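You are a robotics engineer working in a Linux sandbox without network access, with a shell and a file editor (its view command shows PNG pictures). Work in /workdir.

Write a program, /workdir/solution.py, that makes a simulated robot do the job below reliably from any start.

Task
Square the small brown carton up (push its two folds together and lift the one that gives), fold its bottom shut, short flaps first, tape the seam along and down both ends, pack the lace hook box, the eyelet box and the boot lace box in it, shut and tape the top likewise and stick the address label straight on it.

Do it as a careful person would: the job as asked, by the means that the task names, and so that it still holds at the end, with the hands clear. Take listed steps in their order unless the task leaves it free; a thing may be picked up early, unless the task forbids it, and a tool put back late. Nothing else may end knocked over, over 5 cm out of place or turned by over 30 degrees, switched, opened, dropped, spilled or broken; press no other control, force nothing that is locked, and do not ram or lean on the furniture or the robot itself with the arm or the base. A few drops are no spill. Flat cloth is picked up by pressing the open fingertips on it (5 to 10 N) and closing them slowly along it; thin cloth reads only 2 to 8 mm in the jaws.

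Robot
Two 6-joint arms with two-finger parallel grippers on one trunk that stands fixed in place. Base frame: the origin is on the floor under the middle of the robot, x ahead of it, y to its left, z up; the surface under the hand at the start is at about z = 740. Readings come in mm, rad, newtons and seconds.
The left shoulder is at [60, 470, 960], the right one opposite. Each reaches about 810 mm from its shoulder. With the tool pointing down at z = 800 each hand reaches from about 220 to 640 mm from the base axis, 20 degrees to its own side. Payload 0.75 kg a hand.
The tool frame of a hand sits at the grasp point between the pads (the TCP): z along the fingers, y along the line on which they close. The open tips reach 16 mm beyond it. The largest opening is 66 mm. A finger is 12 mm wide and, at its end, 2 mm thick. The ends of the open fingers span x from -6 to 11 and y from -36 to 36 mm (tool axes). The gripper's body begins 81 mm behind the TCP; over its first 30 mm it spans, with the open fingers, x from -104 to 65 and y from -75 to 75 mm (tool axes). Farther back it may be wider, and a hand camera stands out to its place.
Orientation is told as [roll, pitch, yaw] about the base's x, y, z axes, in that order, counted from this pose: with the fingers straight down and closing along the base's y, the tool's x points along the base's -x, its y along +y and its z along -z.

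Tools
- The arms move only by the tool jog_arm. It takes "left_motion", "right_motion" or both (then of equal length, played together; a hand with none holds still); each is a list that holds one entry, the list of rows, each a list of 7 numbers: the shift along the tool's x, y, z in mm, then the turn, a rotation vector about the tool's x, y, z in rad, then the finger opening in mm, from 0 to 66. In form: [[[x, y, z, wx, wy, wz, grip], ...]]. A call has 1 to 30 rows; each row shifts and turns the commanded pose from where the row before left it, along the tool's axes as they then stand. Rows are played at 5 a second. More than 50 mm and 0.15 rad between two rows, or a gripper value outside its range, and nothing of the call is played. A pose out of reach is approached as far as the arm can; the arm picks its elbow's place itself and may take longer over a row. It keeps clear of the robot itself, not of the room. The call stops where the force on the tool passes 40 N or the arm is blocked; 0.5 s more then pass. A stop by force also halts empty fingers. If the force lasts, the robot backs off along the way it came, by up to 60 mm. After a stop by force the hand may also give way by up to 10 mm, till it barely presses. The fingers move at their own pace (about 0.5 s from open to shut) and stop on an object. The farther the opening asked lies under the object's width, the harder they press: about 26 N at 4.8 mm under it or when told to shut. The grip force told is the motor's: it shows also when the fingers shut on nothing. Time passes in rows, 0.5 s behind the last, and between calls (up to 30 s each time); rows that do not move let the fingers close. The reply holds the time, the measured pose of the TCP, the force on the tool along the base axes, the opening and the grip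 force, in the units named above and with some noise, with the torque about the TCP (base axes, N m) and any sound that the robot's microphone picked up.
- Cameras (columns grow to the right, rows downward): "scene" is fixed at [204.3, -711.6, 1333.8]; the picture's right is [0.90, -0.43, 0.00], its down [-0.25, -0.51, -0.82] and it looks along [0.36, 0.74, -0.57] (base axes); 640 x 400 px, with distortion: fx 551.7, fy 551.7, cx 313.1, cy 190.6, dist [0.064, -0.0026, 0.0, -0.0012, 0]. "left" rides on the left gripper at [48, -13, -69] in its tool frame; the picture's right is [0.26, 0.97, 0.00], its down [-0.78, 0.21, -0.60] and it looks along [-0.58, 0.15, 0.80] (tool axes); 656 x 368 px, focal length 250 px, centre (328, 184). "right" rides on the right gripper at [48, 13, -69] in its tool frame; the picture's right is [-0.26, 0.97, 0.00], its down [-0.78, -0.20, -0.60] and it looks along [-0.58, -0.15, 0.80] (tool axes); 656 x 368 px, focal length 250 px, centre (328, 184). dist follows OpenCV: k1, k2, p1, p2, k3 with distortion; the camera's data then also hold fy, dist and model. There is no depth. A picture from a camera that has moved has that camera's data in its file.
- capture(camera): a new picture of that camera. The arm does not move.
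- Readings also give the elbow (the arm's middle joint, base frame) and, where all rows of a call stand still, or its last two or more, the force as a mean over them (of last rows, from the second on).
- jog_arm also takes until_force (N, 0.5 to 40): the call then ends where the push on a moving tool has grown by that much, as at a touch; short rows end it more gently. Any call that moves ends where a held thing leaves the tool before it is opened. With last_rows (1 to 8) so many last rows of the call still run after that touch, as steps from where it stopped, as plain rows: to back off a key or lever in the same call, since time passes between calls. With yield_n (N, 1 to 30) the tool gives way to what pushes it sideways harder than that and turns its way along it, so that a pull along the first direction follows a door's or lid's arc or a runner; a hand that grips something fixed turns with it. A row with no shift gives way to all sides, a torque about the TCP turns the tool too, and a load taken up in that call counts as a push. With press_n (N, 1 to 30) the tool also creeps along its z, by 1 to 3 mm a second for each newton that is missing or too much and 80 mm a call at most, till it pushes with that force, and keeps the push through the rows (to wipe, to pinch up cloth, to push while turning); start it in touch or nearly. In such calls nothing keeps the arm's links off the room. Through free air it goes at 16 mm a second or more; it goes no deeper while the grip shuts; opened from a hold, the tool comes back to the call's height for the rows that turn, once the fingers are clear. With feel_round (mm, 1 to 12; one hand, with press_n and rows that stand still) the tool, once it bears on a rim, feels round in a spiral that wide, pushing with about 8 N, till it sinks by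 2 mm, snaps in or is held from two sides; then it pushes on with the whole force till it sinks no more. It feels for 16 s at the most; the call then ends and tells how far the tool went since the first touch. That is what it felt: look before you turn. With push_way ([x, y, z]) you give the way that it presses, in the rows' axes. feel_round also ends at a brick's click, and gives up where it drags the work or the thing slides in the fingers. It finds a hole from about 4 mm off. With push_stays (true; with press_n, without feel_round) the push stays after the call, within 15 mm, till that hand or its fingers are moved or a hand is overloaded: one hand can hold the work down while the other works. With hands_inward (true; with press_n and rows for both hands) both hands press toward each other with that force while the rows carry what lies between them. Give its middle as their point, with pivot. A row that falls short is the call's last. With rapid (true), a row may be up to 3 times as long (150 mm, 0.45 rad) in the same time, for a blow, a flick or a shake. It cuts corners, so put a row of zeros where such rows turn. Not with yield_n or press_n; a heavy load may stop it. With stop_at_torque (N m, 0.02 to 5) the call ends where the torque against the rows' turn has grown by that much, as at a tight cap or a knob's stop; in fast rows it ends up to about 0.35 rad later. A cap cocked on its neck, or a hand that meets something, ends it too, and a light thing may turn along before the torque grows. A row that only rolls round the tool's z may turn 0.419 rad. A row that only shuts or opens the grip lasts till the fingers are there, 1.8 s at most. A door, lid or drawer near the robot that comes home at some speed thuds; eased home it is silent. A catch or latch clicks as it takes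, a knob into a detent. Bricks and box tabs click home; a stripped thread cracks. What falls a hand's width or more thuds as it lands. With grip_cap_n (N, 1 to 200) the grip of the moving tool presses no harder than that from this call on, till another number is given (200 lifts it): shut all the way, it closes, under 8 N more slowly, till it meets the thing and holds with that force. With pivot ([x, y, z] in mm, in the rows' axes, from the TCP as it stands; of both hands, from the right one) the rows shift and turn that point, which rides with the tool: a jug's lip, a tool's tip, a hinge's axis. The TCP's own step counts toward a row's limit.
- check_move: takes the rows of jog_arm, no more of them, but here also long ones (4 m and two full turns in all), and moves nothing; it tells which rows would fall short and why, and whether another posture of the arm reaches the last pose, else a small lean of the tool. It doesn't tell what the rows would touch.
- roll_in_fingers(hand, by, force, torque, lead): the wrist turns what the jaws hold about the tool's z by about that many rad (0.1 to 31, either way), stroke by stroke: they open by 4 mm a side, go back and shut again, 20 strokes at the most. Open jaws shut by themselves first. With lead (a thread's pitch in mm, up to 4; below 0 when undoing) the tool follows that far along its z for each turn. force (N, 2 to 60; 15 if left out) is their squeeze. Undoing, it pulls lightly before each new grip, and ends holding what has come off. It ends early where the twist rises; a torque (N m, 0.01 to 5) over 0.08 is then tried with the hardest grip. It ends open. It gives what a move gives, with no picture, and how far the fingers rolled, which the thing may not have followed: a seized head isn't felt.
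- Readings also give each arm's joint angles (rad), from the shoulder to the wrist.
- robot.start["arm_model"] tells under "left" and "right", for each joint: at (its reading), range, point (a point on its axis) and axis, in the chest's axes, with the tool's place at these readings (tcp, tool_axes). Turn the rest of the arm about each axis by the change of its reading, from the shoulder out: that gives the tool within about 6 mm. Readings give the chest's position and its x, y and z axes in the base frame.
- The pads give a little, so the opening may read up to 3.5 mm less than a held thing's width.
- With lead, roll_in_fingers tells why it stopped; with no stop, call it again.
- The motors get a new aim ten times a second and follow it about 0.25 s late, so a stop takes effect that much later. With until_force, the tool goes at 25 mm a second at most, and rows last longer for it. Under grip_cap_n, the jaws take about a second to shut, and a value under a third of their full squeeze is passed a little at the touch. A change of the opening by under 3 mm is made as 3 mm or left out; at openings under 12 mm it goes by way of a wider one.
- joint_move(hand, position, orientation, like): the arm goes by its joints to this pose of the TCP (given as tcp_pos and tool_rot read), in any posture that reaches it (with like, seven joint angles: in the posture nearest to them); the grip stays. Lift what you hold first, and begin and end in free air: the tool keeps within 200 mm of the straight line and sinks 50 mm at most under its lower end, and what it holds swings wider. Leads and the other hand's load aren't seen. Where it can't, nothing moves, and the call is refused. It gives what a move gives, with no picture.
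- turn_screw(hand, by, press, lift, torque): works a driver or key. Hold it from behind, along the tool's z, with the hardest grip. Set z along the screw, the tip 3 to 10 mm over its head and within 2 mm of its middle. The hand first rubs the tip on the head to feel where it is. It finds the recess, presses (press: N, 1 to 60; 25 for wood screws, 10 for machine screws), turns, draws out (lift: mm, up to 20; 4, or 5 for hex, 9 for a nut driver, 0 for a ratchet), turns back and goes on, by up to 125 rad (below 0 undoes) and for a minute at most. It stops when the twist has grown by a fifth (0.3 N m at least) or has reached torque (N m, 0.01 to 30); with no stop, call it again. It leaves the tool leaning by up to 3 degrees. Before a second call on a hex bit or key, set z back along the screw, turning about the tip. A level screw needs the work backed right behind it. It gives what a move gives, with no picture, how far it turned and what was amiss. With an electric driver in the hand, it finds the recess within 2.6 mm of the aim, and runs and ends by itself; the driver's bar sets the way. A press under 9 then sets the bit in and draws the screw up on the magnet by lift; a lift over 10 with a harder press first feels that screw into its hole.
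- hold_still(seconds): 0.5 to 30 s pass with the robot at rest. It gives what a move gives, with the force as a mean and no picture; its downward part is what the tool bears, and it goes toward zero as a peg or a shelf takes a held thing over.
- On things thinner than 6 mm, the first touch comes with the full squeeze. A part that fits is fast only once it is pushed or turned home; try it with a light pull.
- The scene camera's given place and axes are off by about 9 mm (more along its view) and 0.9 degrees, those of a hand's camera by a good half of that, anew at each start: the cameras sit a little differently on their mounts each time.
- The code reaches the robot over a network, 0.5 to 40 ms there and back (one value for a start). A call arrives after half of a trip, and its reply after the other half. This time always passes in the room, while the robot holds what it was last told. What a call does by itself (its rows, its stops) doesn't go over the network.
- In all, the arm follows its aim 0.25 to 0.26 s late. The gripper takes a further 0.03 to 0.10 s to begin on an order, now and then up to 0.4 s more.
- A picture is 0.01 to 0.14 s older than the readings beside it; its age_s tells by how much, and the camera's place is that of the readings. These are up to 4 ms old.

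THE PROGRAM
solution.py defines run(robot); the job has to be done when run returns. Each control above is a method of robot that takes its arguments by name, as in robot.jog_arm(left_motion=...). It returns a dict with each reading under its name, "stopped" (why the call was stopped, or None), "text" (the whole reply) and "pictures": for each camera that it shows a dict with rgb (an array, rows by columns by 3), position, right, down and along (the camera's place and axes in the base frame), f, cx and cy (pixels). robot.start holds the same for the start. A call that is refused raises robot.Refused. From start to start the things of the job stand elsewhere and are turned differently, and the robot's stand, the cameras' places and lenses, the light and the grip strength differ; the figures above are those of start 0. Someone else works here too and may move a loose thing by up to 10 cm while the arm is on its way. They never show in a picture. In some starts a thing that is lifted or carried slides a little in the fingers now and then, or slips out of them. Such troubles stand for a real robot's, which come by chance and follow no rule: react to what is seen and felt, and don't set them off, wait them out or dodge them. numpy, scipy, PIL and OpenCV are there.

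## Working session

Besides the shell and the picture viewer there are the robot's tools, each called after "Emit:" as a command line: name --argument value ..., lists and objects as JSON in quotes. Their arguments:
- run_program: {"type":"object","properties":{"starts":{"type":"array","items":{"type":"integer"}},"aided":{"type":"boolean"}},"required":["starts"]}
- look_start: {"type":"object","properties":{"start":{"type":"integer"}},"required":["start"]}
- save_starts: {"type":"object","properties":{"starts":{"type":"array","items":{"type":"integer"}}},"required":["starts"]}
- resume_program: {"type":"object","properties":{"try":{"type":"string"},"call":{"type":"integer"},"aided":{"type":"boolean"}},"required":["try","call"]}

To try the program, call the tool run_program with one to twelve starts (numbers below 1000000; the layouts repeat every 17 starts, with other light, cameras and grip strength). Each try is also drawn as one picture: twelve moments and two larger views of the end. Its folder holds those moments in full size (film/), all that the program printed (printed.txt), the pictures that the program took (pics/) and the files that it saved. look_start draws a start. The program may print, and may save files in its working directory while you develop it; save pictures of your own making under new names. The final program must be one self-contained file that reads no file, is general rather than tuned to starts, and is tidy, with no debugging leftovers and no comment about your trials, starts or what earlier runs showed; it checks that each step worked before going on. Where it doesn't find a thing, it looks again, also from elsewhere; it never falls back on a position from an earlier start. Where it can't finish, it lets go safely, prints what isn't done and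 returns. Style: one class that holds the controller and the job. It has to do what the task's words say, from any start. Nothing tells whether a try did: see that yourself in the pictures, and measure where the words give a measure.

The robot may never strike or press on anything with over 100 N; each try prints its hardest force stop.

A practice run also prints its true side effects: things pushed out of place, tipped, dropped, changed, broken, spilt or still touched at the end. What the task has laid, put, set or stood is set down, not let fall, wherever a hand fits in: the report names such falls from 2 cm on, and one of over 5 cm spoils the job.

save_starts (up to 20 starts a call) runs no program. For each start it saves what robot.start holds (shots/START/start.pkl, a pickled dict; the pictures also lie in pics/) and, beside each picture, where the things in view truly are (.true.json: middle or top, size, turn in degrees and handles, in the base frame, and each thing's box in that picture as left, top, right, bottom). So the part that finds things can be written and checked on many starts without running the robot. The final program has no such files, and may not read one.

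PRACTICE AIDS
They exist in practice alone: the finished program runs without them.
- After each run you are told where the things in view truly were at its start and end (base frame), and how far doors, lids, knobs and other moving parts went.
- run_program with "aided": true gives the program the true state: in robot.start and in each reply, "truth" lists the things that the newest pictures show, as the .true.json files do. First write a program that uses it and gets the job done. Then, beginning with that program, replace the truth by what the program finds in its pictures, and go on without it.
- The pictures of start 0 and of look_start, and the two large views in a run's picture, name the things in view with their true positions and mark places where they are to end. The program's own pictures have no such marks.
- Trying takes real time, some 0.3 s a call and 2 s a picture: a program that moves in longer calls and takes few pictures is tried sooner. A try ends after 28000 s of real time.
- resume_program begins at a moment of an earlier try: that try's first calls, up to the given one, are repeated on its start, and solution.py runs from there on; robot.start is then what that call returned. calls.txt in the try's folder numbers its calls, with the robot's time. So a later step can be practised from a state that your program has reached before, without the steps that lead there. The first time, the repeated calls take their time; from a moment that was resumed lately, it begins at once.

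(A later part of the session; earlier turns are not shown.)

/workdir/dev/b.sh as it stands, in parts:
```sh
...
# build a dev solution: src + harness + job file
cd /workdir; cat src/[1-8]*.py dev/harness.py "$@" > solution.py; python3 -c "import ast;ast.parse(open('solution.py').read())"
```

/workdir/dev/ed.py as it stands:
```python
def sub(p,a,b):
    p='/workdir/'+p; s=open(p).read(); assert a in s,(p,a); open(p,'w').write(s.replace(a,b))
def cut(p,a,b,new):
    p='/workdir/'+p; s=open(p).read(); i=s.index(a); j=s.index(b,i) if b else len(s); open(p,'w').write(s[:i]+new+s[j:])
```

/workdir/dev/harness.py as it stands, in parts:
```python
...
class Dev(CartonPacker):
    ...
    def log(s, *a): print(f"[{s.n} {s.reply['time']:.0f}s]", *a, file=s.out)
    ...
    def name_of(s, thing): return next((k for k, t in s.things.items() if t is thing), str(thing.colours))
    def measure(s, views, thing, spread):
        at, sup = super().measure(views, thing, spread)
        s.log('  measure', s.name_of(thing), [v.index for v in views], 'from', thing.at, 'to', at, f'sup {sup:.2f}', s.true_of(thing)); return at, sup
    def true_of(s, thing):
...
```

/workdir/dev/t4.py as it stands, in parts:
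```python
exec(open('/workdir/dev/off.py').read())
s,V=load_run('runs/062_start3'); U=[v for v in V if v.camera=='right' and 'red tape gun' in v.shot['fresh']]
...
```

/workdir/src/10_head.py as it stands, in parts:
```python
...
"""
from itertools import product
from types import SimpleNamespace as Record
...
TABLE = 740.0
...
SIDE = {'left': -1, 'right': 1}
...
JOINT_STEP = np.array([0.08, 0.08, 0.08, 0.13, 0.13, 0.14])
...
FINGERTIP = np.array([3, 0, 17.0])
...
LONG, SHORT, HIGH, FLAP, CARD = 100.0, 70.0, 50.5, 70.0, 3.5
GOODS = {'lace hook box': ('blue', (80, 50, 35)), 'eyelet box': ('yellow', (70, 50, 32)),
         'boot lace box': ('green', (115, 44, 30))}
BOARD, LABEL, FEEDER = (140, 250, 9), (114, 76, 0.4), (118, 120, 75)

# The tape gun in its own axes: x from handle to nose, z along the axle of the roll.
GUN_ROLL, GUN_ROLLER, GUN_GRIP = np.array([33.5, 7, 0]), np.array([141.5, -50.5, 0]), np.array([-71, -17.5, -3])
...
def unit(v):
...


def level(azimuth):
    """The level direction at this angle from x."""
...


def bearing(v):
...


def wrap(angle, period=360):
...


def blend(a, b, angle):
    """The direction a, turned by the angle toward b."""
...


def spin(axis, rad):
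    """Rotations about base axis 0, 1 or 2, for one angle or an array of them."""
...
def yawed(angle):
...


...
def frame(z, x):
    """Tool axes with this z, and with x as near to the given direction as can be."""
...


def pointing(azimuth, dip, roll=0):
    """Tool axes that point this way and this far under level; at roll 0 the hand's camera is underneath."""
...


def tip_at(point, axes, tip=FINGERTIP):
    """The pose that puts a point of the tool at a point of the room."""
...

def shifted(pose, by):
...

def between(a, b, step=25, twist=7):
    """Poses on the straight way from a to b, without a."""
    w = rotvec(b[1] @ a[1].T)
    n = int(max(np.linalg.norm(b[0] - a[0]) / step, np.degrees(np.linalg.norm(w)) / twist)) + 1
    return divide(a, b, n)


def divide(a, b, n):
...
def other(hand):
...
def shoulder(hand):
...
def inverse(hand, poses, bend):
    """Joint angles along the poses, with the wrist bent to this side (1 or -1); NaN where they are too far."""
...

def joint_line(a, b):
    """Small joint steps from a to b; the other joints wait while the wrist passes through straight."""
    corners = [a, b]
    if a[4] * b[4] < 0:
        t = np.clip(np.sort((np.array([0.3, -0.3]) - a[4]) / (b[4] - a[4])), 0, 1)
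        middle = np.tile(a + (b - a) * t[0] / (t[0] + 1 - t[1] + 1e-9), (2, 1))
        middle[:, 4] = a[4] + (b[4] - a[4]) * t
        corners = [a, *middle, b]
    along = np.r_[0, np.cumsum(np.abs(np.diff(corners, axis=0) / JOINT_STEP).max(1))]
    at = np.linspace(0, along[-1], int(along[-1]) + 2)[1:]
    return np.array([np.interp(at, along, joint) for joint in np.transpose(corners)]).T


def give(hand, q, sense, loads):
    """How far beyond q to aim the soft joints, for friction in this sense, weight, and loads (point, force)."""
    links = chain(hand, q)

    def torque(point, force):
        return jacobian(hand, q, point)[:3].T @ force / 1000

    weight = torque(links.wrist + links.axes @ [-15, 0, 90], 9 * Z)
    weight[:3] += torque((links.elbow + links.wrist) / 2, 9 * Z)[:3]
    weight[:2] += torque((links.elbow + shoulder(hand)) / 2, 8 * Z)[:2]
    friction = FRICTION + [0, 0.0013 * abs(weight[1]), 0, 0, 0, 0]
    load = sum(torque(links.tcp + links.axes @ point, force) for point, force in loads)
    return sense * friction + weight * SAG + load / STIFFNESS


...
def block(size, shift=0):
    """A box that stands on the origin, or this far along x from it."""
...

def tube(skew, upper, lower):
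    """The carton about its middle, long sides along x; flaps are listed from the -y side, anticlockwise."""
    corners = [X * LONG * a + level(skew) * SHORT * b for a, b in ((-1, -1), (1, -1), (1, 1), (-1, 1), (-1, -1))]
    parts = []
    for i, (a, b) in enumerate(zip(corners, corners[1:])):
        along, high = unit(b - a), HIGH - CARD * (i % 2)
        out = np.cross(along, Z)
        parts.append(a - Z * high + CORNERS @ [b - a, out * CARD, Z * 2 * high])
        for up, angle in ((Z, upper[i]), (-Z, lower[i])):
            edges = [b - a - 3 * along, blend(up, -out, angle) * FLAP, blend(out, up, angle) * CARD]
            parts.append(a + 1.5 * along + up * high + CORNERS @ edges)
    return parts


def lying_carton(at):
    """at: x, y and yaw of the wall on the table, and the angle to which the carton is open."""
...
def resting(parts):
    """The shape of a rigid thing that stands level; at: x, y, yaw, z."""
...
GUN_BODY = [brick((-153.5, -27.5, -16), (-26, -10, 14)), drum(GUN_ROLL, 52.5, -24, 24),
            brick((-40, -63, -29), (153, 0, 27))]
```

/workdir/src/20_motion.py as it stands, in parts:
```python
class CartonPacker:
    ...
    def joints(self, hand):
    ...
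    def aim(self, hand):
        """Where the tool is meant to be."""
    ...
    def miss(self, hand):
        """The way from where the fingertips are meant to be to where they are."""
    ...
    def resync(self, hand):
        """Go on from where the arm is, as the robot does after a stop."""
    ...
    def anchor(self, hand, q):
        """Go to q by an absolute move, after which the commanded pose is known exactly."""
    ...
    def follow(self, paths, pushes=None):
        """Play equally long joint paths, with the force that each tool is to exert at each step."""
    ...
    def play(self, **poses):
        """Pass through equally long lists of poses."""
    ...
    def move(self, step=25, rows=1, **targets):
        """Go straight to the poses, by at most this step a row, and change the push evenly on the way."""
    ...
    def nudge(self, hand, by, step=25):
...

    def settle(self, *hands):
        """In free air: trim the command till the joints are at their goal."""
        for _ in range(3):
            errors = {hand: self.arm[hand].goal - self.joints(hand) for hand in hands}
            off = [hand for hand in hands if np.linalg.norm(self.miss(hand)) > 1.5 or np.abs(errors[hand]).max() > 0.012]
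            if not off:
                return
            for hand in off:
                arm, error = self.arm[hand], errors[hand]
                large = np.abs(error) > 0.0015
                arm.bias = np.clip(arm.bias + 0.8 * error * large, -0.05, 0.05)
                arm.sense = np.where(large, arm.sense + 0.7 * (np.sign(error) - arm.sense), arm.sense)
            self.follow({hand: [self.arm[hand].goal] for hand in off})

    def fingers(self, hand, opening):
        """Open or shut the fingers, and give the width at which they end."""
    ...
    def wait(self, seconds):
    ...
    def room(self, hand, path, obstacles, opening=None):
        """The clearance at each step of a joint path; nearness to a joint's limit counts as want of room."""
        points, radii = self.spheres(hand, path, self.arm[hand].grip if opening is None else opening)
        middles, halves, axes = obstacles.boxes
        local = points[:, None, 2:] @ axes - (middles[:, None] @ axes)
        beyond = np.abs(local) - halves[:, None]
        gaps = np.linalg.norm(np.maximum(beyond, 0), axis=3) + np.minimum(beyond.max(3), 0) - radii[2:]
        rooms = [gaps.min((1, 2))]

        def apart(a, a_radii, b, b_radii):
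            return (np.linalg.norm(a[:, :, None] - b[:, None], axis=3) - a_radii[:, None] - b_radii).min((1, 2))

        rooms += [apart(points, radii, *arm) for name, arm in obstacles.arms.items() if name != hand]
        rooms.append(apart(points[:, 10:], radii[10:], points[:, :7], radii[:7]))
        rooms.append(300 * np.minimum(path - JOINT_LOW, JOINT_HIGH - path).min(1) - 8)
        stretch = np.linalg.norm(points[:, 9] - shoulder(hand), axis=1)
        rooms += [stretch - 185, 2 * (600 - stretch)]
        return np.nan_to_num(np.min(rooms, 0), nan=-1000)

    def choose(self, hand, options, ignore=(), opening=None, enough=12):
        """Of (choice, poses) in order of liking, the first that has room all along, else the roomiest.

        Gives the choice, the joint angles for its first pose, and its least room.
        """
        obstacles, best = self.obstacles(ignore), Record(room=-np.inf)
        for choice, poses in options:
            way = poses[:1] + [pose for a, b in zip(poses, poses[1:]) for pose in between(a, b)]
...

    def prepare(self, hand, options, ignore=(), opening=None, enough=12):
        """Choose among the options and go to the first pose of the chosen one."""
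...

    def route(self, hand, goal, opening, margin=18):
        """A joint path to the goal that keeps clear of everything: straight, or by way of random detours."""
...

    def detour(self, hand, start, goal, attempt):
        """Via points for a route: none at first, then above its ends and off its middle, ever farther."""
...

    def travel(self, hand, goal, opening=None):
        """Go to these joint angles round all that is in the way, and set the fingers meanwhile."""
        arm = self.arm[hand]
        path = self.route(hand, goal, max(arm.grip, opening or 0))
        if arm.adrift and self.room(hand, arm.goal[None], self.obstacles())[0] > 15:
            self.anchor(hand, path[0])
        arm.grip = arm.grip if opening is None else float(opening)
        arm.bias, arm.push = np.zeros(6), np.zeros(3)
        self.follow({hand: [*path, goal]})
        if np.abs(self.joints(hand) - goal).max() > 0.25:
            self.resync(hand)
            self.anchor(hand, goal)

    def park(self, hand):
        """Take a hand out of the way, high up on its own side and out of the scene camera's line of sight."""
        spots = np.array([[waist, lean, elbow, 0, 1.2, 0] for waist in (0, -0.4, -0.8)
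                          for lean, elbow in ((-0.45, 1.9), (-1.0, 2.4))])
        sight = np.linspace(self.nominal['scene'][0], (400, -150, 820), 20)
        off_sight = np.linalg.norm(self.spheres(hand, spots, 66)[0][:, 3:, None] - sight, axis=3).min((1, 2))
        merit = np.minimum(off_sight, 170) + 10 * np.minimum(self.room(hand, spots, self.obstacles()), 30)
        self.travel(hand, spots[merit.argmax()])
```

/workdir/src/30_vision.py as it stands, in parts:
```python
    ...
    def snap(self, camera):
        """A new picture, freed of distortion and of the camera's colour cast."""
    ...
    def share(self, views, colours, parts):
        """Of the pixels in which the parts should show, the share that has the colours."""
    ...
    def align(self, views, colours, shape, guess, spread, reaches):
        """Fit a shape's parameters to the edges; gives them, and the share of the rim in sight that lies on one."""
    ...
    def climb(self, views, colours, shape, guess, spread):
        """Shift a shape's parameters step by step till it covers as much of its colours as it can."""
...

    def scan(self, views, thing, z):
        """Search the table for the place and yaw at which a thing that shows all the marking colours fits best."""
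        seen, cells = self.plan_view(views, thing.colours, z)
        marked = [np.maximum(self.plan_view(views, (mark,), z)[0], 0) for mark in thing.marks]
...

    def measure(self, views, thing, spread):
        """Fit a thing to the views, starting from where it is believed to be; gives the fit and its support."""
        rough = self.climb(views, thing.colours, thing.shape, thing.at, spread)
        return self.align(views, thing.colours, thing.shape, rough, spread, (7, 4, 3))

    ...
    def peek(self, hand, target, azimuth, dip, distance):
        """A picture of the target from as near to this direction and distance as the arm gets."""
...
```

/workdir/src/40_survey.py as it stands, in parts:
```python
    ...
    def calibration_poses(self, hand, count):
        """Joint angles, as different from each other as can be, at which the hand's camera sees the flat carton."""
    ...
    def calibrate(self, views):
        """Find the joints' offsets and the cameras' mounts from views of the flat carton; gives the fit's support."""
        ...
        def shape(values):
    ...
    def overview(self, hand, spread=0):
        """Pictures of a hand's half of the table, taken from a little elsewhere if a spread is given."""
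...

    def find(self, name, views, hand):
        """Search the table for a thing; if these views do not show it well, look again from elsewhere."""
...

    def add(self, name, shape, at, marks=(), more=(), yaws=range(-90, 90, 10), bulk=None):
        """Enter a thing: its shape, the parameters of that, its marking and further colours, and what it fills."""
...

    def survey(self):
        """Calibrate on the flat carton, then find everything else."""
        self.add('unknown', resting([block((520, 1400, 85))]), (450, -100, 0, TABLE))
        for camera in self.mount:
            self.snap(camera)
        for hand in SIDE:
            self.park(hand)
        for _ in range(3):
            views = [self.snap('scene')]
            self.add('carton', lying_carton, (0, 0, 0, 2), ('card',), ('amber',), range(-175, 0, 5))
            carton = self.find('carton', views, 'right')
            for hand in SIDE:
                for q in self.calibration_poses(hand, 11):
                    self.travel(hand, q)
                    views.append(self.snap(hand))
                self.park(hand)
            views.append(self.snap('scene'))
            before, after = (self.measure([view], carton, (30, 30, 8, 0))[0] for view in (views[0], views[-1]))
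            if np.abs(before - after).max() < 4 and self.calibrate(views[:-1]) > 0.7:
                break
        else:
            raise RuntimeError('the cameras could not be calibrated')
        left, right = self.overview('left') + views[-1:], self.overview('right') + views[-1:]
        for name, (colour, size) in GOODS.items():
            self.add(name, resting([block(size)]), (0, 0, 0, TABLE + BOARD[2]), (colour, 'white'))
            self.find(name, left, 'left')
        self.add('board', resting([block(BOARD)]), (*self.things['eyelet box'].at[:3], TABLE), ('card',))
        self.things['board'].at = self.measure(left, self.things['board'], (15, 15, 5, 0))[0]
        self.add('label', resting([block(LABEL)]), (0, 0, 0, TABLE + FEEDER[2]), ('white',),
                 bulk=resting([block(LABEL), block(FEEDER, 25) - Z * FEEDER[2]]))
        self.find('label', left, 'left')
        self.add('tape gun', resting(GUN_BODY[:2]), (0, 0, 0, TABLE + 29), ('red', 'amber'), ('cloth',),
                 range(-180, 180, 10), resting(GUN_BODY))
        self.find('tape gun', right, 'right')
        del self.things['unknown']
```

View /workdir/start0/pics/000_scene.png

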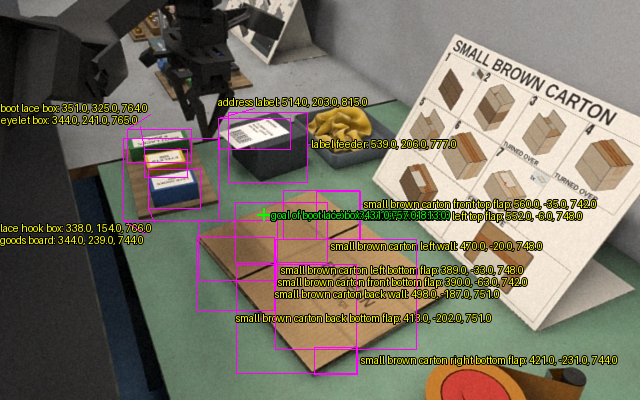

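```bash
cd /workdir && for r in 020 021 022 023 032; do echo "## $r"; sed -n '/^def job/,$p' runs/${r}_start5/solution.py | cut -c1-330; done; cut -c1-200 runs/020_start5/printed.txt | head -30; grep -B1 joint_move runs/063_start2/calls.txt | head
```

```text
## 020
def job(robot,box):
    s=C(robot,state='/workdir/runs/019_start5/a.pkl'); box.append(s); s.cap('left','right'); s.err('left')
    f=Flat(s)
    for z in (10.5,12,13.5):
        s.move(right=f.R(236,9),step=8); s.move(right=f.R(255,3),step=8); s.move(right=f.R(255,z),step=3); s.move(right=f.R(232,z),step=4); s.err('right',z); s.cap('right')
        s.move(right=f.R(226,45),step=6); s.move(right=f.R(219,45),step=4); s.err('right'); s.cap('right'); s.angles()
        if s.T['left wall']['now']>4: break
    s.save('a')
## 021
def job(robot,box):
    s=C(robot,state='/workdir/runs/020_start5/a.pkl'); box.append(s)
    f=Flat(s)
    def arc(a,b,du,dz,r=141):
        s.play({'right':[f.R(100+du+r*np.cos(t),3.5+dz+r*np.sin(t)) for t in np.radians(np.linspace(a,b,int(abs(b-a)/4)+2))]}); s.err('right',b); s.cap('right'); s.angles()
    arc(20,45,-10,0); s.err('left'); arc(45,65,-8,0); s.err('left'); arc(65,82,-6,0); s.err('left'); s.cap('scene'); s.save('a')
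    arc(82,82,-6,-22); s.move(left=f.L(-160,50)); s.move(left=f.L(-260,200)); s.cap('scene'); s.angles(); s.save('b')
    for th in (110,130,145,160):
        arc(82 if th==110 else 70,th,-6,-22); s.cap('scene'); arc(th,70,-6,-22); s.cap('scene')
        s.move(right=f.R(100-6+48,170)); s.cap('right'); s.angles(); s.save(f'c{th}'); break
## 022
def job(robot,box):
    s=C(robot,state='/workdir/runs/021_start5/a.pkl'); box.append(s)
    f=Flat(s)
    def arc(a,b,du,dz,r=141):
        s.play({'right':[f.R(100+du+r*np.cos(t),3.5+dz+r*np.sin(t)) for t in np.radians(np.linspace(a,b,int(abs(b-a)/4)+2))]}); s.err('right',b); s.cap('right'); s.angles()
    arc(82,82,-6,-3); arc(82,82,-6,-6); s.move(left=f.L(-160,50)); s.move(left=f.L(-260,200)); s.cap('scene'); s.angles(); s.save('b')
    arc(82,100,-6,-6); arc(100,120,-6,-6); arc(120,140,-6,-6);  s.cap('scene'); s.save('c'); arc(140,110,-6,-6); arc(110,90,-6,-6); arc(90,70,-6,-3)
    s.move(right=f.R(100-6+60,170)); s.cap('scene'); s.angles()
## 023
def job(robot,box):
    s=C(robot,state='/workdir/runs/022_start5/b.pkl'); box.append(s)
    f=Flat(s)
    def arc(a,b,du,dz,r=141):
        s.play({'right':[f.R(100+du+r*np.cos(t),3.5+dz+r*np.sin(t)) for t in np.radians(np.linspace(a,b,int(abs(b-a)/4)+2))]}); s.cap('right'); s.angles()
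    arc(82,130,-9,-6); s.call('hold_still',seconds=30); arc(130,105,-9,-4)
    for th in (100,95,90,85,80,75,70): arc(th+5,th,-9,2+(100-th)*0.3)
    s.move(right=f.R(100-6+70,170)); s.cap('scene'); s.angles(); s.save('a'); s.call('hold_still',seconds=30); s.cap('scene'); s.angles()
## 032
def job(robot,box):
    s=C(robot,5); box.append(s)
    p=np.array([400,-170,1000.])
    lookat(s,'left',p+Z*80,p+Z*80+[-90,260,0],x=(0,0,1),up=0)
    for yaw,w in ((19,0),(109,0),(109,50)):
        s.swing(right=(p,deg(0,0,yaw)),grip=dict(right=w)); s.settle('right'); s.cap('left')
 n22 t19.9 l at [ 410.5 -109.6  754.8] e [7.5 3.1 3.6] [-0.1 -0.1  0.2] dq [-13  -1 -10  -6  12   2] F [-8.4 17.7 11.8] w 0.0
10.5 n26 t25.4 r at [ 401.9 -454.6  771.6] e [ 1.8 -9.  -1.8] [-0.4  0.1 -0.9] dq [-21   8  -9 -13  -1   6] F [  9.6 -13.1  -6.3] w 41.3
 n29 t28.0 r at [ 401.  -447.6  806.1] e [  0.6 -14.9  -1.9] [-1.  -0.1 -1. ] dq [-34   3  -3 -24  -5   0] F [  5.4 -17.3  -3.2] w 41.9
    W 16.3 {} [406.0, -225.0, 742.0] -91.0 0
SAVED a call 30
3 0.2 s capture
4 1.1 s joint_move
5 4.2 s jog_arm
6 5.1 s joint_move
```

```bash
cd /workdir && for r in 042 043; do echo "## $r"; sed -n '/^def job/,$p' runs/${r}_start5/solution.py | grep -v 'print(t' | cut -c1-330; done; cut -c1-220 runs/043_start5/printed.txt | head -12;  cut -c1-220 runs/044_start5/printed.txt | head -12; cut -c1-220 runs/045_start5/printed.txt | head; sed -n '/^def job/,$p' runs/054_start5/solution.py | cut -c1-250; sed -n '/^def job/,$p' runs/051_start5/solution.py | cut -c1-250
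```

```text
## 042
def job(robot,box):
    s=C(robot,state='/workdir/runs/038_start5/a.pkl'); box.append(s)
    s.cap('scene'); regrasp(s); b=Up(s); m=b.u; B=np.c_[b.u,b.v,Z]; s.at['right']=GR.T@(ROLLER-GP)
    def at(a,z,f,fu=0,fz=0): return (*atroller(b.P(a,0,3.5+z),att(m,f)),b.u*fu-Z*fz)
    def look(t):
        s.cap('scene'); c,G=gtrue(s); n=Up(s)
    s.move(right=at(-130,-48,80),left=(*twotips(b,58,2,-1,40,-35),-Z*15)); s.settle('right'); look('off')
    s.move(right=at(-115.5,-48,80,12),step=4); s.call('hold_still',seconds=2); look('press')
    s.move(right=at(-115.5,0,78,12),step=6); look('up'); s.save('a')
    s.play({'right':[at(-103.5-12*np.cos(t),12*np.sin(t),78-6*t,12*np.cos(t),25*np.sin(t)) for t in np.radians([20,45,70,90])]}); look('corner')
    s.move(right=at(-62,12,62,0,25),step=5); look('top'); s.save('b')
    s.move(right=at(-62,60,62),step=8); look('lift')
## 043
def job(robot,box):
    s=C(robot,state='/workdir/runs/042_start5/a.pkl'); box.append(s)
    loadgrasp(s); b=Up(s); m=b.u; B=np.c_[b.u,b.v,Z]
    def at(a,z,f,fu=0,fz=0): return (*atroller(b.P(a,0,3.5+z),att(m,f)),b.u*fu-Z*fz)
    def look(t):
        s.cap('scene'); c,G=gtrue(s); n=Up(s)
    s.move(right=at(-112,18,74),step=5); s.move(right=at(-95,16,70),step=5); look('over')
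    s.move(right=at(-92,12,68,0,20),step=5,least=4); s.move(right=at(-62,12,62,0,20),step=5); look('top'); s.save('a')
    p,R=s.aim('left'); s.move(left=(p+Z*45,R),step=10); look('left up')
    s.move(left=twotips(b,0,-52,35,40,0),step=15); s.move(left=(*twotips(b,0,-52,0,40,0),-Z*10),step=6); look('side'); s.cap('left')
    s.move(right=at(20,12,55,0,20),step=8); look('top'); s.cap('left'); s.move(right=at(92,12,46,0,20),step=8); look('end'); s.cap('left'); s.save('b')
    s.move(right=at(95,12,46),least=3); s.move(right=at(122,12,42),step=6); s.move(right=at(122,-8,42),step=6); s.move(right=at(115.5,-12,42,-10),least=3); look('corner')
    s.move(right=at(115.5,-50,42,-10),step=6); look('down'); s.cap('left'); s.save('c'); print([k for k in s.T if 'flap' not in k])
over 196 roller [-97.9  -1.4  21.3] axis [-0.5 -0.1] phi 69 e [ 1.9 -1.9  4.7] F [-16.8   0.4   4.2] box [0. 0. 0.] 90 90
  !! 198 ['heard: rip']
top 199 roller [-70.    0.4  11.5] axis [ 1.5 -1. ] phi 59 e [ 3.4  0.1 -4.6] F [-14.9  -1.9   9.2] box [0. 0. 0.] 90 90
SAVED a call 199
left up 201 roller [-72.7  -1.2  14.1] axis [ 2.6 -1.9] phi 57 e [ 4.4 -0.1 -3. ] F [-12.5  -0.9   8.9] box [0. 0. 0.] 90 90
  !! 202 ['stopped in row 3 (left hand): the force on the tool passed its limit at 40 N (the readings are from after the stop); the commanded pose is now the measured one']
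ERR STOPPED stopped in row 3 (left hand): the force on the tool passed its limit at 40 N (the readings are from after the stop); the commanded pose is now the measured one
left up 203 roller [-68.7   0.1  10.7] axis [ 1.8 -1. ] phi 58 e [ 5.9  0.9 -5.5] F [-9.7 -0.5 10.2] box [-0.2  1.4  0. ] 90 90
side 206 roller [-68.2   0.9  10.7] axis [ 1.8 -1. ] phi 58 e [ 6.2  1.  -5.7] F [-7.9 -0.8  8.9] box [-0.8  0.6  0. ] 90 90
  !! 208 ['heard: rip, rip, rip']
top 209 roller [15.9  5.1 10.8] axis [ 2.4 -1. ] phi 51 e [ 8.2  2.3 -7.5] F [-7.8 -2.3  7.2] box [-0.8  0.6  0. ] 90 90
  !! 211 ['heard: rip, rip']
end 212 roller [92.3  7.2  9.9] axis [ 2.1 -0. ] phi 42 e [10.6 -0.1 -9.8] F [-5.4 -0.4  9.7] box [-0.2  1.4  0. ] 90 90
SAVED b call 213
corner 218 roller [116.2   6.3 -10.1] axis [-0.7  3. ] phi 42 e [ 0.  -4.5  2.4] F [ 2.2 -6.3 -0.6] box [-0.8  0.6  0. ] 90 90
  !! 219 ['heard: rip']
down 220 roller [117.6   3.4 -48.8] axis [-1.8  3. ] phi 43 e [-2.  -4.   2.6] F [2.3 2.7 2.7] box [-2.9  1.2  0. ] 90 90
SAVED c call 221
['small brown carton', 'lace hook box', 'inside', 'eyelet box', 'boot lace box', 'address label', 'back wall', 'left wall', 'right wall', 'red tape gun', 'goods board', 'label feeder', 'carton leaflet', 'orange t-shirt']
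  !! 222 ['heard: snap']
50 223 roller [119.4   1.8 -50.7] axis [-1.   0.9] phi 51 e [ 0.7 -2.5  5.7] F [14.2 -1.7 -8.1] box [0. 0. 0.] 90 90
58 225 roller [121.8   1.9 -50.2] axis [-1.7  1. ] phi 60 e [ 1.  -1.6  6.7] F [ 11.6   1.  -10.8] box [-0.8  0.6  0. ] 90 90
66 227 roller [125.8   3.5 -47.6] axis [-0.6  0.8] phi 68 e [ 0.8 -1.5  8.7] F [ 10.5  -1.2 -10. ] box [-3.5  0.4  0. ] 90 90
74 229 roller [128.2   4.2 -44.1] axis [-1.2  0.9] phi 76 e [ 1.7 -1.  12. ] F [14.5  0.1 -5.1] box [-6.3 -0.1  0. ] 90 90
SAVED a call 229
down 231 roller [144.3  -2.2 -56.9] axis [1.6 0.1] phi 77 e [ 7.6 -4.8 15.1] F [ 4.   1.6 15. ] box [-6.3 -0.1  0. ] 90 90
away 233 roller [170.2   0.  -58.6] axis [-1.7 -0.1] phi 73 e [ 4.3 -2.4  5.1] F [-9.  -1.5  0.4] box [-6.3 -0.1  0. ] 90 90
up 235 roller [175.2  -1.1  38.5] axis [-1.2  0. ] phi 63 e [ 9.8 -3.8  2.9] F [-3.5 -3.  -9.9] box [-6.3 -0.1  0. ] 90 90
SAVED b call 235
def job(robot,box):
    s=C(robot,state='/workdir/runs/053_start5/a.pkl'); box.append(s)
    pack(s,'lace hook box',24,20,31,17,747,10); s.save('b')
def job(robot,box):
    s=C(robot,state='/workdir/runs/046_start5/a.pkl'); box.append(s); s.anchor(); s.cap('scene')
    flip(s,(354,-186),35); s.save('a')
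```

```bash
cd /workdir && python3 - <<'EOF'
import sys; sys.path.insert(0,'dev')
from ed import *
cut('src/10_head.py','def joint_line','def give','''def joint_line(a, b):
    """Small joint steps from a to b."""
    return np.linspace(a, b, int(np.abs((b - a) / JOINT_STEP).max()) + 2)[1:]


''')
sub('src/10_head.py','''def between(a, b,''','''def within(place, pose):
    """A pose, told in the axes of a place."""
    return place[1].T @ (pose[0] - place[0]), place[1].T @ pose[1]


def outside(place, pose):
    """A pose that is told in the axes of a place, told in the base frame."""
    return place[0] + place[1] @ pose[0], place[1] @ pose[1]


def between(a, b,''')
sub('src/10_head.py','''def tube(skew''','''def dots(parts):
    """Points spread over the edges and faces of the parts."""
    return np.vstack([(part[:, None] * t + part * (1 - t)).reshape(-1, 3) for part in parts for t in (0.25, 0.5)])


def gaps(points, boxes):
    """The distance from each point to the nearest box (middles, half sizes, axes); below 0 inside one."""
    middles, halves, axes = boxes
    beyond = np.abs(points[..., None, :, :] @ axes - middles[:, None] @ axes) - halves[:, None]
    return (np.linalg.norm(np.maximum(beyond, 0), axis=-1) + np.minimum(beyond.max(-1), 0)).min(-2)


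def tube(skew''')
sub('src/10_head.py','''BOARD, LABEL,''','''# Where the carton is best worked on (x, y, yaw), and how far it may be placed off that.
FOLDING_SPOT, BOTTOM_SPOT, TURNED_SPOT, TOP_SPOT = (345, -190, 92), (370, -195, 38), (372, -190, 25), (345, -195, 55)
SHIFTS = sorted(product(range(-150, 151, 15), repeat=2), key=lambda shift: np.hypot(*shift))
BOARD, LABEL,''')
cut('src/20_motion.py','        middles, halves, axes = obstacles.boxes','        def apart','''        rooms = [(gaps(points[:, 2:], obstacles.boxes) - radii[2:]).min(1)]

''')
sub('src/20_motion.py','''    def choose(self''','''    def leeway(self, name, parts):
        """How far these parts of a thing keep from the other things and from the table's near edge."""
        points = dots(parts)
        return min(gaps(points, self.obstacles((name, 'table', *SIDE)).boxes).min(), points[:, 0].min() - 195)

    def choose(self''')
cut('src/20_motion.py','    def route(','    def detour','''    def route(self, hand, goal, opening, first=0, margin=18):
        """A joint path to the goal that keeps clear of everything: straight, or by way of random detours."""
        start, obstacles = self.arm[hand].goal, self.obstacles()
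        ends = self.room(hand, np.array([start, goal]), obstacles, opening)
        found = []
        for attempt in range(first, 900):
            if found and (attempt == 1 or attempt > 60):
                break
            vias = self.detour(hand, start, goal, attempt)
            path = np.vstack([joint_line(a, b) for a, b in zip([start] + vias, vias + [goal])])
            if (found and len(path) >= len(found[-1])) or (first and not vias):
                continue
            steps = np.arange(len(path))
            need = np.minimum(margin - attempt / 70, np.minimum(ends[0] + steps, ends[1] + steps[::-1]) - 1)
            if (self.room(hand, path, obstacles, opening) >= need).all():
                found.append(path)
        if not found:
            raise RuntimeError(f'there is no free way for the {hand} arm')
        return found[-1]

''')
cut('src/20_motion.py','    def travel(','    def park','''    def travel(self, hand, goal, opening=None):
        """Go to these joint angles round all that is in the way, and set the fingers meanwhile."""
        arm = self.arm[hand]
        for attempt in range(4):
            path = self.route(hand, goal, max(arm.grip, opening or 0), attempt)
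            if arm.adrift and self.room(hand, arm.goal[None], self.obstacles())[0] > 15:
                self.anchor(hand, path[0])
            arm.grip = arm.grip if opening is None else float(opening)
            arm.bias, arm.push = np.zeros(6), np.zeros(3)
            try:
                self.sweep(hand, np.vstack([path, goal]))
            except RuntimeError as trouble:
                if 'out of reach' not in str(trouble):
                    raise
            if np.abs(self.joints(hand) - goal).max() < 0.2 and not (attempt == 0 and arm.adrift):
                return
            self.resync(hand)
        raise RuntimeError(f'the {hand} arm did not get to its place')

    def sweep(self, hand, path):
        """Follow a joint path; where the wrist is nearly straight, rows are ambiguous, so go by the joints there."""
        straight = np.abs(np.r_[self.arm[hand].goal[4], path[:, 4]]) < 0.17
        straight = straight[1:] | straight[:-1]
        for part in np.split(np.arange(len(path)), np.flatnonzero(np.diff(straight)) + 1):
            if straight[part[0]]:
                for i in part[::-5][::-1]:
                    self.anchor(hand, path[i])
            else:
                self.follow({hand: path[part]})

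    def withdraw(self, hand, distance=110):
        """Draw the hand away from what it is at, by the roomiest straight way."""
        pose, obstacles, bend = self.aim(hand), self.obstacles(), np.sign(self.arm[hand].goal[4])
        ways = [divide(pose, shifted(pose, distance * unit(up * Z - back * pose[1][:, 2])), 6)
                for up, back in ((1, 0), (1, 1), (0, 1))]
        rooms = [np.minimum(self.room(hand, inverse(hand, way, bend), obstacles), 20).sum() for way in ways]
        self.play(**{hand: ways[np.argmax(rooms)]})

''')
cut('src/40_survey.py','    def find(','    def survey','''    def add(self, name, shape, at, marks=(), more=(), spread=(12, 12, 8, 0), yaws=range(-90, 90, 10), bulk=None):
        """Enter a thing: its shape, the parameters of that and their spread, its colours, and what it fills."""
        self.things[name] = Record(shape=shape, at=np.array(at, float), spread=spread, marks=marks, colours=marks + more,
                                   yaws=yaws, bulk=bulk)
        return self.things[name]

    def recognise(self, name, views, guess):
        """Fit a thing to the views from this guess on, and take the fit if they bear it out."""
        thing = self.things[name]
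        at, support = self.measure(views, thing, guess)
        if support > 0.45 and self.share(views, thing.colours, thing.shape(at)) > 0.6:
            thing.at = at
        return thing.at is at

    def find(self, name, views, hand):
        """Search the table for a thing; if these views do not show it well, look again from elsewhere."""
        for attempt in range(4):
            if self.recognise(name, views, self.scan(views, self.things[name])):
                return
            views = self.overview(hand, 40) + (self.overview(other(hand), 40) if attempt else [])
        raise RuntimeError(f'the {name} was not found')

    def refresh(self, name, views, hand):
        """Measure a thing anew, or search for it if it has gone; gives how far it is from where it was thought."""
        thing = self.things[name]
        before = thing.at
        if not self.recognise(name, views, before):
            self.find(name, views, hand)
        return np.linalg.norm(thing.at[:2] - before[:2]) + 1.5 * abs(wrap(thing.at[2] - before[2], 180))

    def inspect(self, name, *hands, dip=50, distance=380):
        """Measure a thing with these hands' cameras and the scene camera; gives the views."""
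        middle, views = np.vstack(self.things[name].shape(self.things[name].at)).mean(0), []
        for hand in hands:
            views.append(self.peek(hand, middle, bearing(middle - shoulder(hand)), dip, distance))
            self.park(hand)
        views.append(self.snap('scene'))
        self.refresh(name, views, hands[0])
        return views

    def reach_for(self, hand, name, way, choices, opening, ignore=()):
        """Go to the start of the best way to a thing, and again as long as it is then seen elsewhere; gives the way."""
        for _ in range(4):
            choice = self.prepare(hand, ((choice, way(*choice)) for choice in choices), (name, *ignore), opening)
            goal = self.arm[hand].goal
            if self.refresh(name, [self.snap(hand)], hand) < 15 and self.arm[hand].goal is goal:
                return way(*choice)
        raise RuntimeError(f'the {name} does not stay in its place')

''')
cut('src/40_survey.py','    def survey',None,'''    def survey(self):
        """Calibrate on the flat carton, then find everything else."""
        self.add('unknown', resting([block((520, 1400, 85))]), (450, -100, 0, TABLE))
        for camera in self.mount:
            self.snap(camera)
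        for hand in SIDE:
            self.park(hand)
        carton = self.add('carton', lying_carton, (400, 0, 0, 2), ('card',), ('amber',), yaws=range(-175, 0, 5))
        for _ in range(3):
            views = [self.snap('scene')]
            self.find('carton', views, 'right')
            for hand in SIDE:
                for q in self.calibration_poses(hand, 11):
                    with suppress(RuntimeError):
                        self.travel(hand, q)
                        views.append(self.snap(hand))
                self.park(hand)
            views.append(self.snap('scene'))
            before, after = (self.measure([view], carton, carton.at)[0] for view in (views[0], views[-1]))
            if np.abs(before - after).max() < 4 and self.calibrate(views[:-1]) > 0.7:
                break
        else:
            raise RuntimeError('the cameras could not be calibrated')
        left, right = self.overview('left') + views[-1:], self.overview('right') + views[-1:]
        for name, (colour, size) in GOODS.items():
            self.add(name, resting([block(size)]), (400, 0, 0, TABLE + BOARD[2]), (colour, 'white'))
            self.find(name, left, 'left')
        board = self.add('board', resting([block(BOARD)]), (400, 0, 0, TABLE), ('card',))
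        board.at = self.measure(left, board, np.r_[self.things['eyelet box'].at[:3], TABLE])[0]
        self.add('label', resting([block(LABEL)]), (400, 0, 0, TABLE + FEEDER[2]), ('white',),
                 bulk=resting([block(LABEL), block(FEEDER, 25) - Z * FEEDER[2]]))
        self.find('label', left, 'left')
        self.add('tape gun', resting(GUN_BODY[:2]), (400, 0, 0, TABLE + 29), ('red', 'amber'), ('cloth',),
                 yaws=range(-180, 180, 10), bulk=resting(GUN_BODY))
        self.find('tape gun', right, 'right')
        del self.things['unknown']
''')
sub('src/10_head.py','from itertools import product','from contextlib import suppress\nfrom itertools import product')
sub('src/30_vision.py','''    def scan(self, views, thing, z):
        """Search the table for the place and yaw at which a thing that shows all the marking colours fits best."""
''','''    def scan(self, views, thing):
        """Search the table for the place and yaw at which a thing that shows all the marking colours fits best."""
        z = min(np.vstack(thing.shape(thing.at))[:, 2].max() - 3, TABLE + 80)
''')
sub('src/30_vision.py','''    def measure(self, views, thing, spread):
        """Fit a thing to the views, starting from where it is believed to be; gives the fit and its support."""
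        rough = self.climb(views, thing.colours, thing.shape, thing.at, spread)
        return self.align(views, thing.colours, thing.shape, rough, spread, (7, 4, 3))''','''    def measure(self, views, thing, guess):
        """Fit a thing to the views, starting from a guess; gives the fit and its support."""
        rough = self.climb(views, thing.colours, thing.shape, guess, thing.spread)
        return self.align(views, thing.colours, thing.shape, rough, thing.spread, (7, 4, 3))''')
sub('dev/harness.py','''    def measure(s, views, thing, spread):
        at, sup = super().measure(views, thing, spread)
        s.log('  measure', s.name_of(thing), [v.index for v in views], 'from', thing.at, 'to', at, f'sup {sup:.2f}', s.true_of(thing)); return at, sup''','''    def measure(s, views, thing, guess):
        at, sup = super().measure(views, thing, guess)
        s.log('  measure', s.name_of(thing), [v.index for v in views], 'from', np.array(guess), 'to', at, f'sup {sup:.2f} sh {s.share(views, thing.colours, thing.shape(at)):.2f}', s.true_of(thing)); return at, sup''')
EOF
cat > src/50_square.py <<'EOF'

    # ----------------------------------------------------------------------------------- squaring and standing up

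    def by_lying(self, along, up):
        """A point by the lying carton: from the middle of its lower wall toward its right fold, and over the table."""
        at = self.things['carton'].at
        return np.r_[at[:2], TABLE + up] + along * level(at[2])

    def lower_finger(self, along, up, axes, out):
        """The pose that has the end of the lower finger, this far off the tool's axis, at a point by the carton."""
        return tip_at(self.by_lying(along, up), axes, FINGERTIP - Y * out * np.sign(axes[2, 1]))

    def stop_way(self, heading, dip, roll):
        """How the shut left fingers come to stand on the table, with their upper edge against the left fold."""
        axes = pointing(self.things['carton'].at[2] + heading, dip, roll)
        return [self.lower_finger(along, up, axes, 2.5) for along, up in ((-140, 95), (-114, 12), (-104, 0))]

    def hook(self, roll, angle, out=0, dx=0, dz=0):
        """The pose of the right fingertip at the right fold, or this far out from it, with the carton thus open."""
        along, up, _ = blend(X, Y, angle) * (2 * SHORT + 1 + out)
        axes = pointing(self.things['carton'].at[2] + 180, 65, roll)
        return self.lower_finger(LONG + along + dx, CARD + up + dz, axes, 20)

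    def hook_way(self, roll):
        first = self.things['carton'].at[3]
        return [self.hook(roll, first, 15, 0, 85), self.hook(roll, first, 11)] + [
            self.hook(roll, angle) for angle in np.linspace(first, 133, 6)]

    def squaring_room(self, enough):
        """The least room that hands and carton would have in squaring it and standing it up, where it lies."""
        at, ignore = self.things['carton'].at, ('carton', 'table', *SIDE)
        room = min(self.leeway('carton', lying_carton(np.r_[at[:3], angle])) for angle in (at[3], 133))
        for hand, way, choices, opening in (('left', self.stop_way, STOPS, 0), ('right', self.hook_way, ROLLS, 40),
                                            ('right', self.raising_way, RAISINGS, 40)):
            if room >= enough:
                options = ((choice, way(*choice)) for choice in choices)
                room = min(room, self.choose(hand, options, ignore, opening, enough).room)
        return room

    def slide_free(self):
        """Slide the flat carton over the table till there is room to work on it."""
        carton = self.things['carton']
        for _ in range(4):
            if self.squaring_room(5) >= 5:
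                return
            here = carton.at
            for shift in SHIFTS:
                carton.at = here + [*shift, 0, 0]
                if self.squaring_room(14) >= 14:
                    break
            carton.at, shift = here, np.r_[shift, 0]

            def way(dip, roll):
                middle = self.by_lying(SHORT, 3 * CARD)
                pose = tip_at(middle, pointing(bearing(middle - shoulder('right')), dip, roll))
                return [shifted(pose, 90 * Z), shifted(pose, 8 * Z), pose, shifted(pose, shift)]

            _, over, on, end = self.reach_for('right', 'carton', way, list(product((90, 75, 60), (0,))), 50, ['table'])
            self.move(right=over)
            self.move(4, 3, right=(*on, -8 * Z))
            self.move(8, right=(*end, 5 * unit(shift) - 8 * Z))
            self.move(4, 3, right=shifted(self.pose('right'), 8 * Z))
            carton.at = carton.at + [*shift, 0]
            self.withdraw('right')
            self.inspect('carton', 'right')

    def break_open(self, roll, height):
        """Push the flat carton's folds together and lift the right one, which gives only if met at its crease."""
        carton, along = self.things['carton'], level(self.things['carton'].at[2])
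        stop = self.aim('left')
        self.move(4, 2, right=(*self.hook(roll, 0, 10, 0, -CARD), -8 * Z))
        table = self.miss('right')[2]
        self.move(3, right=self.hook(roll, 0, 8, 0, table + height - CARD))
        self.settle('right', within=0.5)
        for angle, force in ((0, 6), (0, 22), (17, 22), (35, 10)):
            rise = 0 if angle else height - CARD
            self.move(5, 4, left=(*stop, force * along), right=(*self.hook(roll, angle, 0, 0, table + rise), -force * along))
            if (angle, force) == (0, 6):
                carton.at[:2] += np.clip((self.miss('right') - self.miss('left')) @ along + 1, -8, 8) * along[:2]
        if (self.miss('right') - self.miss('left')) @ along > 7:
            self.move(5, right=(*self.hook(roll, 2, 0, 0, table), -10 * along), left=(*stop, 10 * along))
            self.move(5, right=self.hook(roll, 2, 10, 0, table), left=shifted(stop, -5 * along))
            return False
        return True

    def square_up(self):
        """Open the flat carton, and lean it over the other way till its creases let it stand square."""
        carton, heights = self.things['carton'], [8, 9.5, 6.5, 10.5, 8, 7, 9]
        carton.spread = (12, 12, 5, 20)
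        while carton.at[3] < 84:
            if not heights:
                raise RuntimeError('the carton does not open square')
            if carton.at[3] < 8:
                self.slide_free()
            self.reach_for('left', 'carton', self.stop_way, STOPS, 0, ['table'])
            roll, = self.prepare('right', ((choice, self.hook_way(*choice)) for choice in ROLLS), ('carton', 'table'), 40)
            if self.refresh('carton', [self.snap('right'), self.snap('left')], 'right') < 15:
                self.open_carton(roll, heights.pop(0))
            self.inspect('carton', 'right')

    def open_carton(self, roll, height):
        carton = self.things['carton']
        axes, angle = self.aim('left')[1], carton.at[3]
        self.move(left=self.lower_finger(-114, 12, axes, 2.5), right=self.hook(roll, angle, 11, 0, 8))
        self.settle(*SIDE)
        self.move(4, left=(*self.lower_finger(-112, 0, axes, 2.5), -5 * Z))
        self.move(4, left=self.lower_finger(-104, self.miss('left')[2] - 1, axes, 2.5))
        if angle > 8 or self.break_open(roll, height):
            self.move(5, left=self.aim('left'), right=self.hook(roll, angle if angle > 8 else 35, 0, -8))
            self.play(right=[self.hook(roll, a, 0, -7) for a in np.linspace(max(angle, 35), 82, 13)])
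            self.move(3, right=self.hook(roll, 82, 0, -6, -6))
            carton.at[3] = 90
            self.nudge('left', 15 * unit(Z - axes[:, 2]))
            self.withdraw('left', 190)
            self.play(right=[self.hook(roll, a, 0, -9, -6) for a in np.linspace(82, 130, 13)])
            self.wait(30)
            self.play(right=[self.hook(roll, a, 0, -9, np.interp(a, (70, 100, 130), (12, 0, -6)))
                             for a in range(125, 69, -5)])
            self.nudge('right', 40 * Z)
        else:
            self.withdraw('left')
        self.withdraw('right', 70)
        self.park('left')

    @staticmethod
    def pinch(crease, yaw, pitch, heading=0, aside=0, back=38):
        """The pose of the fingers on a long flap; it rises by this pitch from its crease, toward the carton's right."""
        axes = yawed(yaw - 90) @ spin(1, np.radians(pitch))
        return tip_at(crease + axes @ [-back, aside, 0], axes @ pointing(heading, 0, -90), 3 * X)

    @staticmethod
    def right_crease(spot, rim):
        return np.r_[spot[:2], rim] + (SHORT + CARD / 2) * level(spot[2] - 90)

    def free_spot(self, spot, shape):
        """The place nearest to this one at which the standing carton is clear of all else."""
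        for shift in SHIFTS:
            at = np.r_[np.add(spot[:2], shift), spot[2], 90, np.zeros(4)]
            if self.leeway('carton', shape(at)) > 15:
                return at
        raise RuntimeError('there is no free place for the carton')

    def raising_way(self, heading, dip, early, spot=FOLDING_SPOT):
        """How the right hand takes the lying carton by its upper bottom flap and stands it on its top flaps."""
        yaw = self.things['carton'].at[2] + 180
        crease = self.by_lying(0, 2 * SHORT + 1.5 * CARD) + HIGH * level(yaw + 90)
        end = self.right_crease(spot, TABLE + FLAP + 2 * HIGH)
        rise = 40 * level(yaw - 90) * (1 - early) + early * (end - crease) * [1, 1, 0] + 90 * Z
        swing = [self.pinch(crease + rise * [t, t, np.sin(min(1, 1.6 * t) * np.pi / 2)], yaw, dip + (90 - dip) * t, heading)
                 for t in np.linspace(0, 1, 12)]
        before = self.pinch(crease, yaw, dip, heading, back=100)
        return [shifted(before, 30 * Z), before, *swing, self.pinch(end + 50 * Z, spot[2], 90, heading),
                self.pinch(end + 12 * Z, spot[2], 90, heading), self.pinch(end, spot[2], 90, heading)]

    def carry_by_flap(self, way):
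        """Shut the fingers on a flap at the way's first pose, carry the carton along it and let go."""
        self.move(12, right=way[0])
        self.settle('right')
        if not 1 < self.fingers('right', 0) < 7:
            raise RuntimeError('the fingers missed the flap')
        self.play(right=[pose for a, b in zip(way, way[1:-1]) for pose in between(a, b, 15, 4.5)])
        self.settle('right')
        self.move(5, right=way[-1])
        self.fingers('right', 36)

    def stand_up(self):
        """Stand the squared carton on its top flaps."""
        carton, spot = self.things['carton'], self.free_spot(FOLDING_SPOT, upturned_carton)
        way = self.reach_for('right', 'carton', self.raising_way, [(*choice, spot) for choice in RAISINGS], 40)
        self.move(right=way[1])
        self.carry_by_flap(way[2:])
        spot[3] = carton.at[3]
        self.stands(upturned_carton, spot, TABLE + FLAP + 2 * HIGH)
        self.nudge('right', -80 * self.aim('right')[1][:, 2])
        self.inspect('carton', 'right', 'left')

    def stands(self, shape, at, rim):
        """Note that the carton now stands with open flaps, whose long creases are at this height."""
        self.add('carton', shape, at, ('card',), ('amber',), (12, 12, 6, 5, 15, 15, 15, 15), range(-30, 150, 10)).rim = rim

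    def shift_carton(self, spot):
        """Lift the empty carton by a long flap and stand it on the free place nearest to the spot."""
        carton = self.things['carton']
        spot = self.free_spot(spot, carton.shape)

        def way(heading):
            pitch = 90 + carton.at[4]
            start = self.pinch(self.right_crease(carton.at, carton.rim), carton.at[2], pitch, heading)
            end = self.pinch(self.right_crease(spot, carton.rim), spot[2], pitch, heading)
            return [shifted(start, -85 * start[1][:, 2]), start, shifted(start, 25 * Z), shifted(end, 25 * Z),
                    shifted(end, 10 * Z), end]

        self.carry_by_flap(self.reach_for('right', 'carton', way, [(0,), (15,), (-15,)], 36)[1:])
        carton.at[:3] = spot[:3]
        self.nudge('right', -80 * self.aim('right')[1][:, 2])
        self.inspect('carton', 'right', 'left')
EOF
python3 - <<'EOF'
import sys; sys.path.insert(0,'/workdir/dev')
from ed import *
sub('src/10_head.py','''# The tape gun in''','''# Ways to set the hands at the lying carton, in order of liking.
STOPS = list(product((0, 15, -15, 30, -30, 45, -45), (46, 54), (90, -90)))
ROLLS = [(90,), (-90,)]
RAISINGS = [(heading, dip, early) for heading, dip in product((0, 20, -20, 35), (12, 22)) for early in (0.3, 0.8)]

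# The tape gun in''')
sub('src/20_motion.py','''    def settle(self, *hands):''','''    def settle(self, *hands, within=1.5):''')
sub('src/20_motion.py','''np.linalg.norm(self.miss(hand)) > 1.5 or''','''np.linalg.norm(self.miss(hand)) > within or''')
sub('src/20_motion.py','''large = np.abs(error) > 0.0015''','''large = np.abs(error) > within / 1000''')
EOF
sed -i 's/def within(place, pose)/def relative(place, pose)/; s/def outside(place, pose)/def absolute(place, pose)/' src/10_head.py
```

```text
(no output)
```

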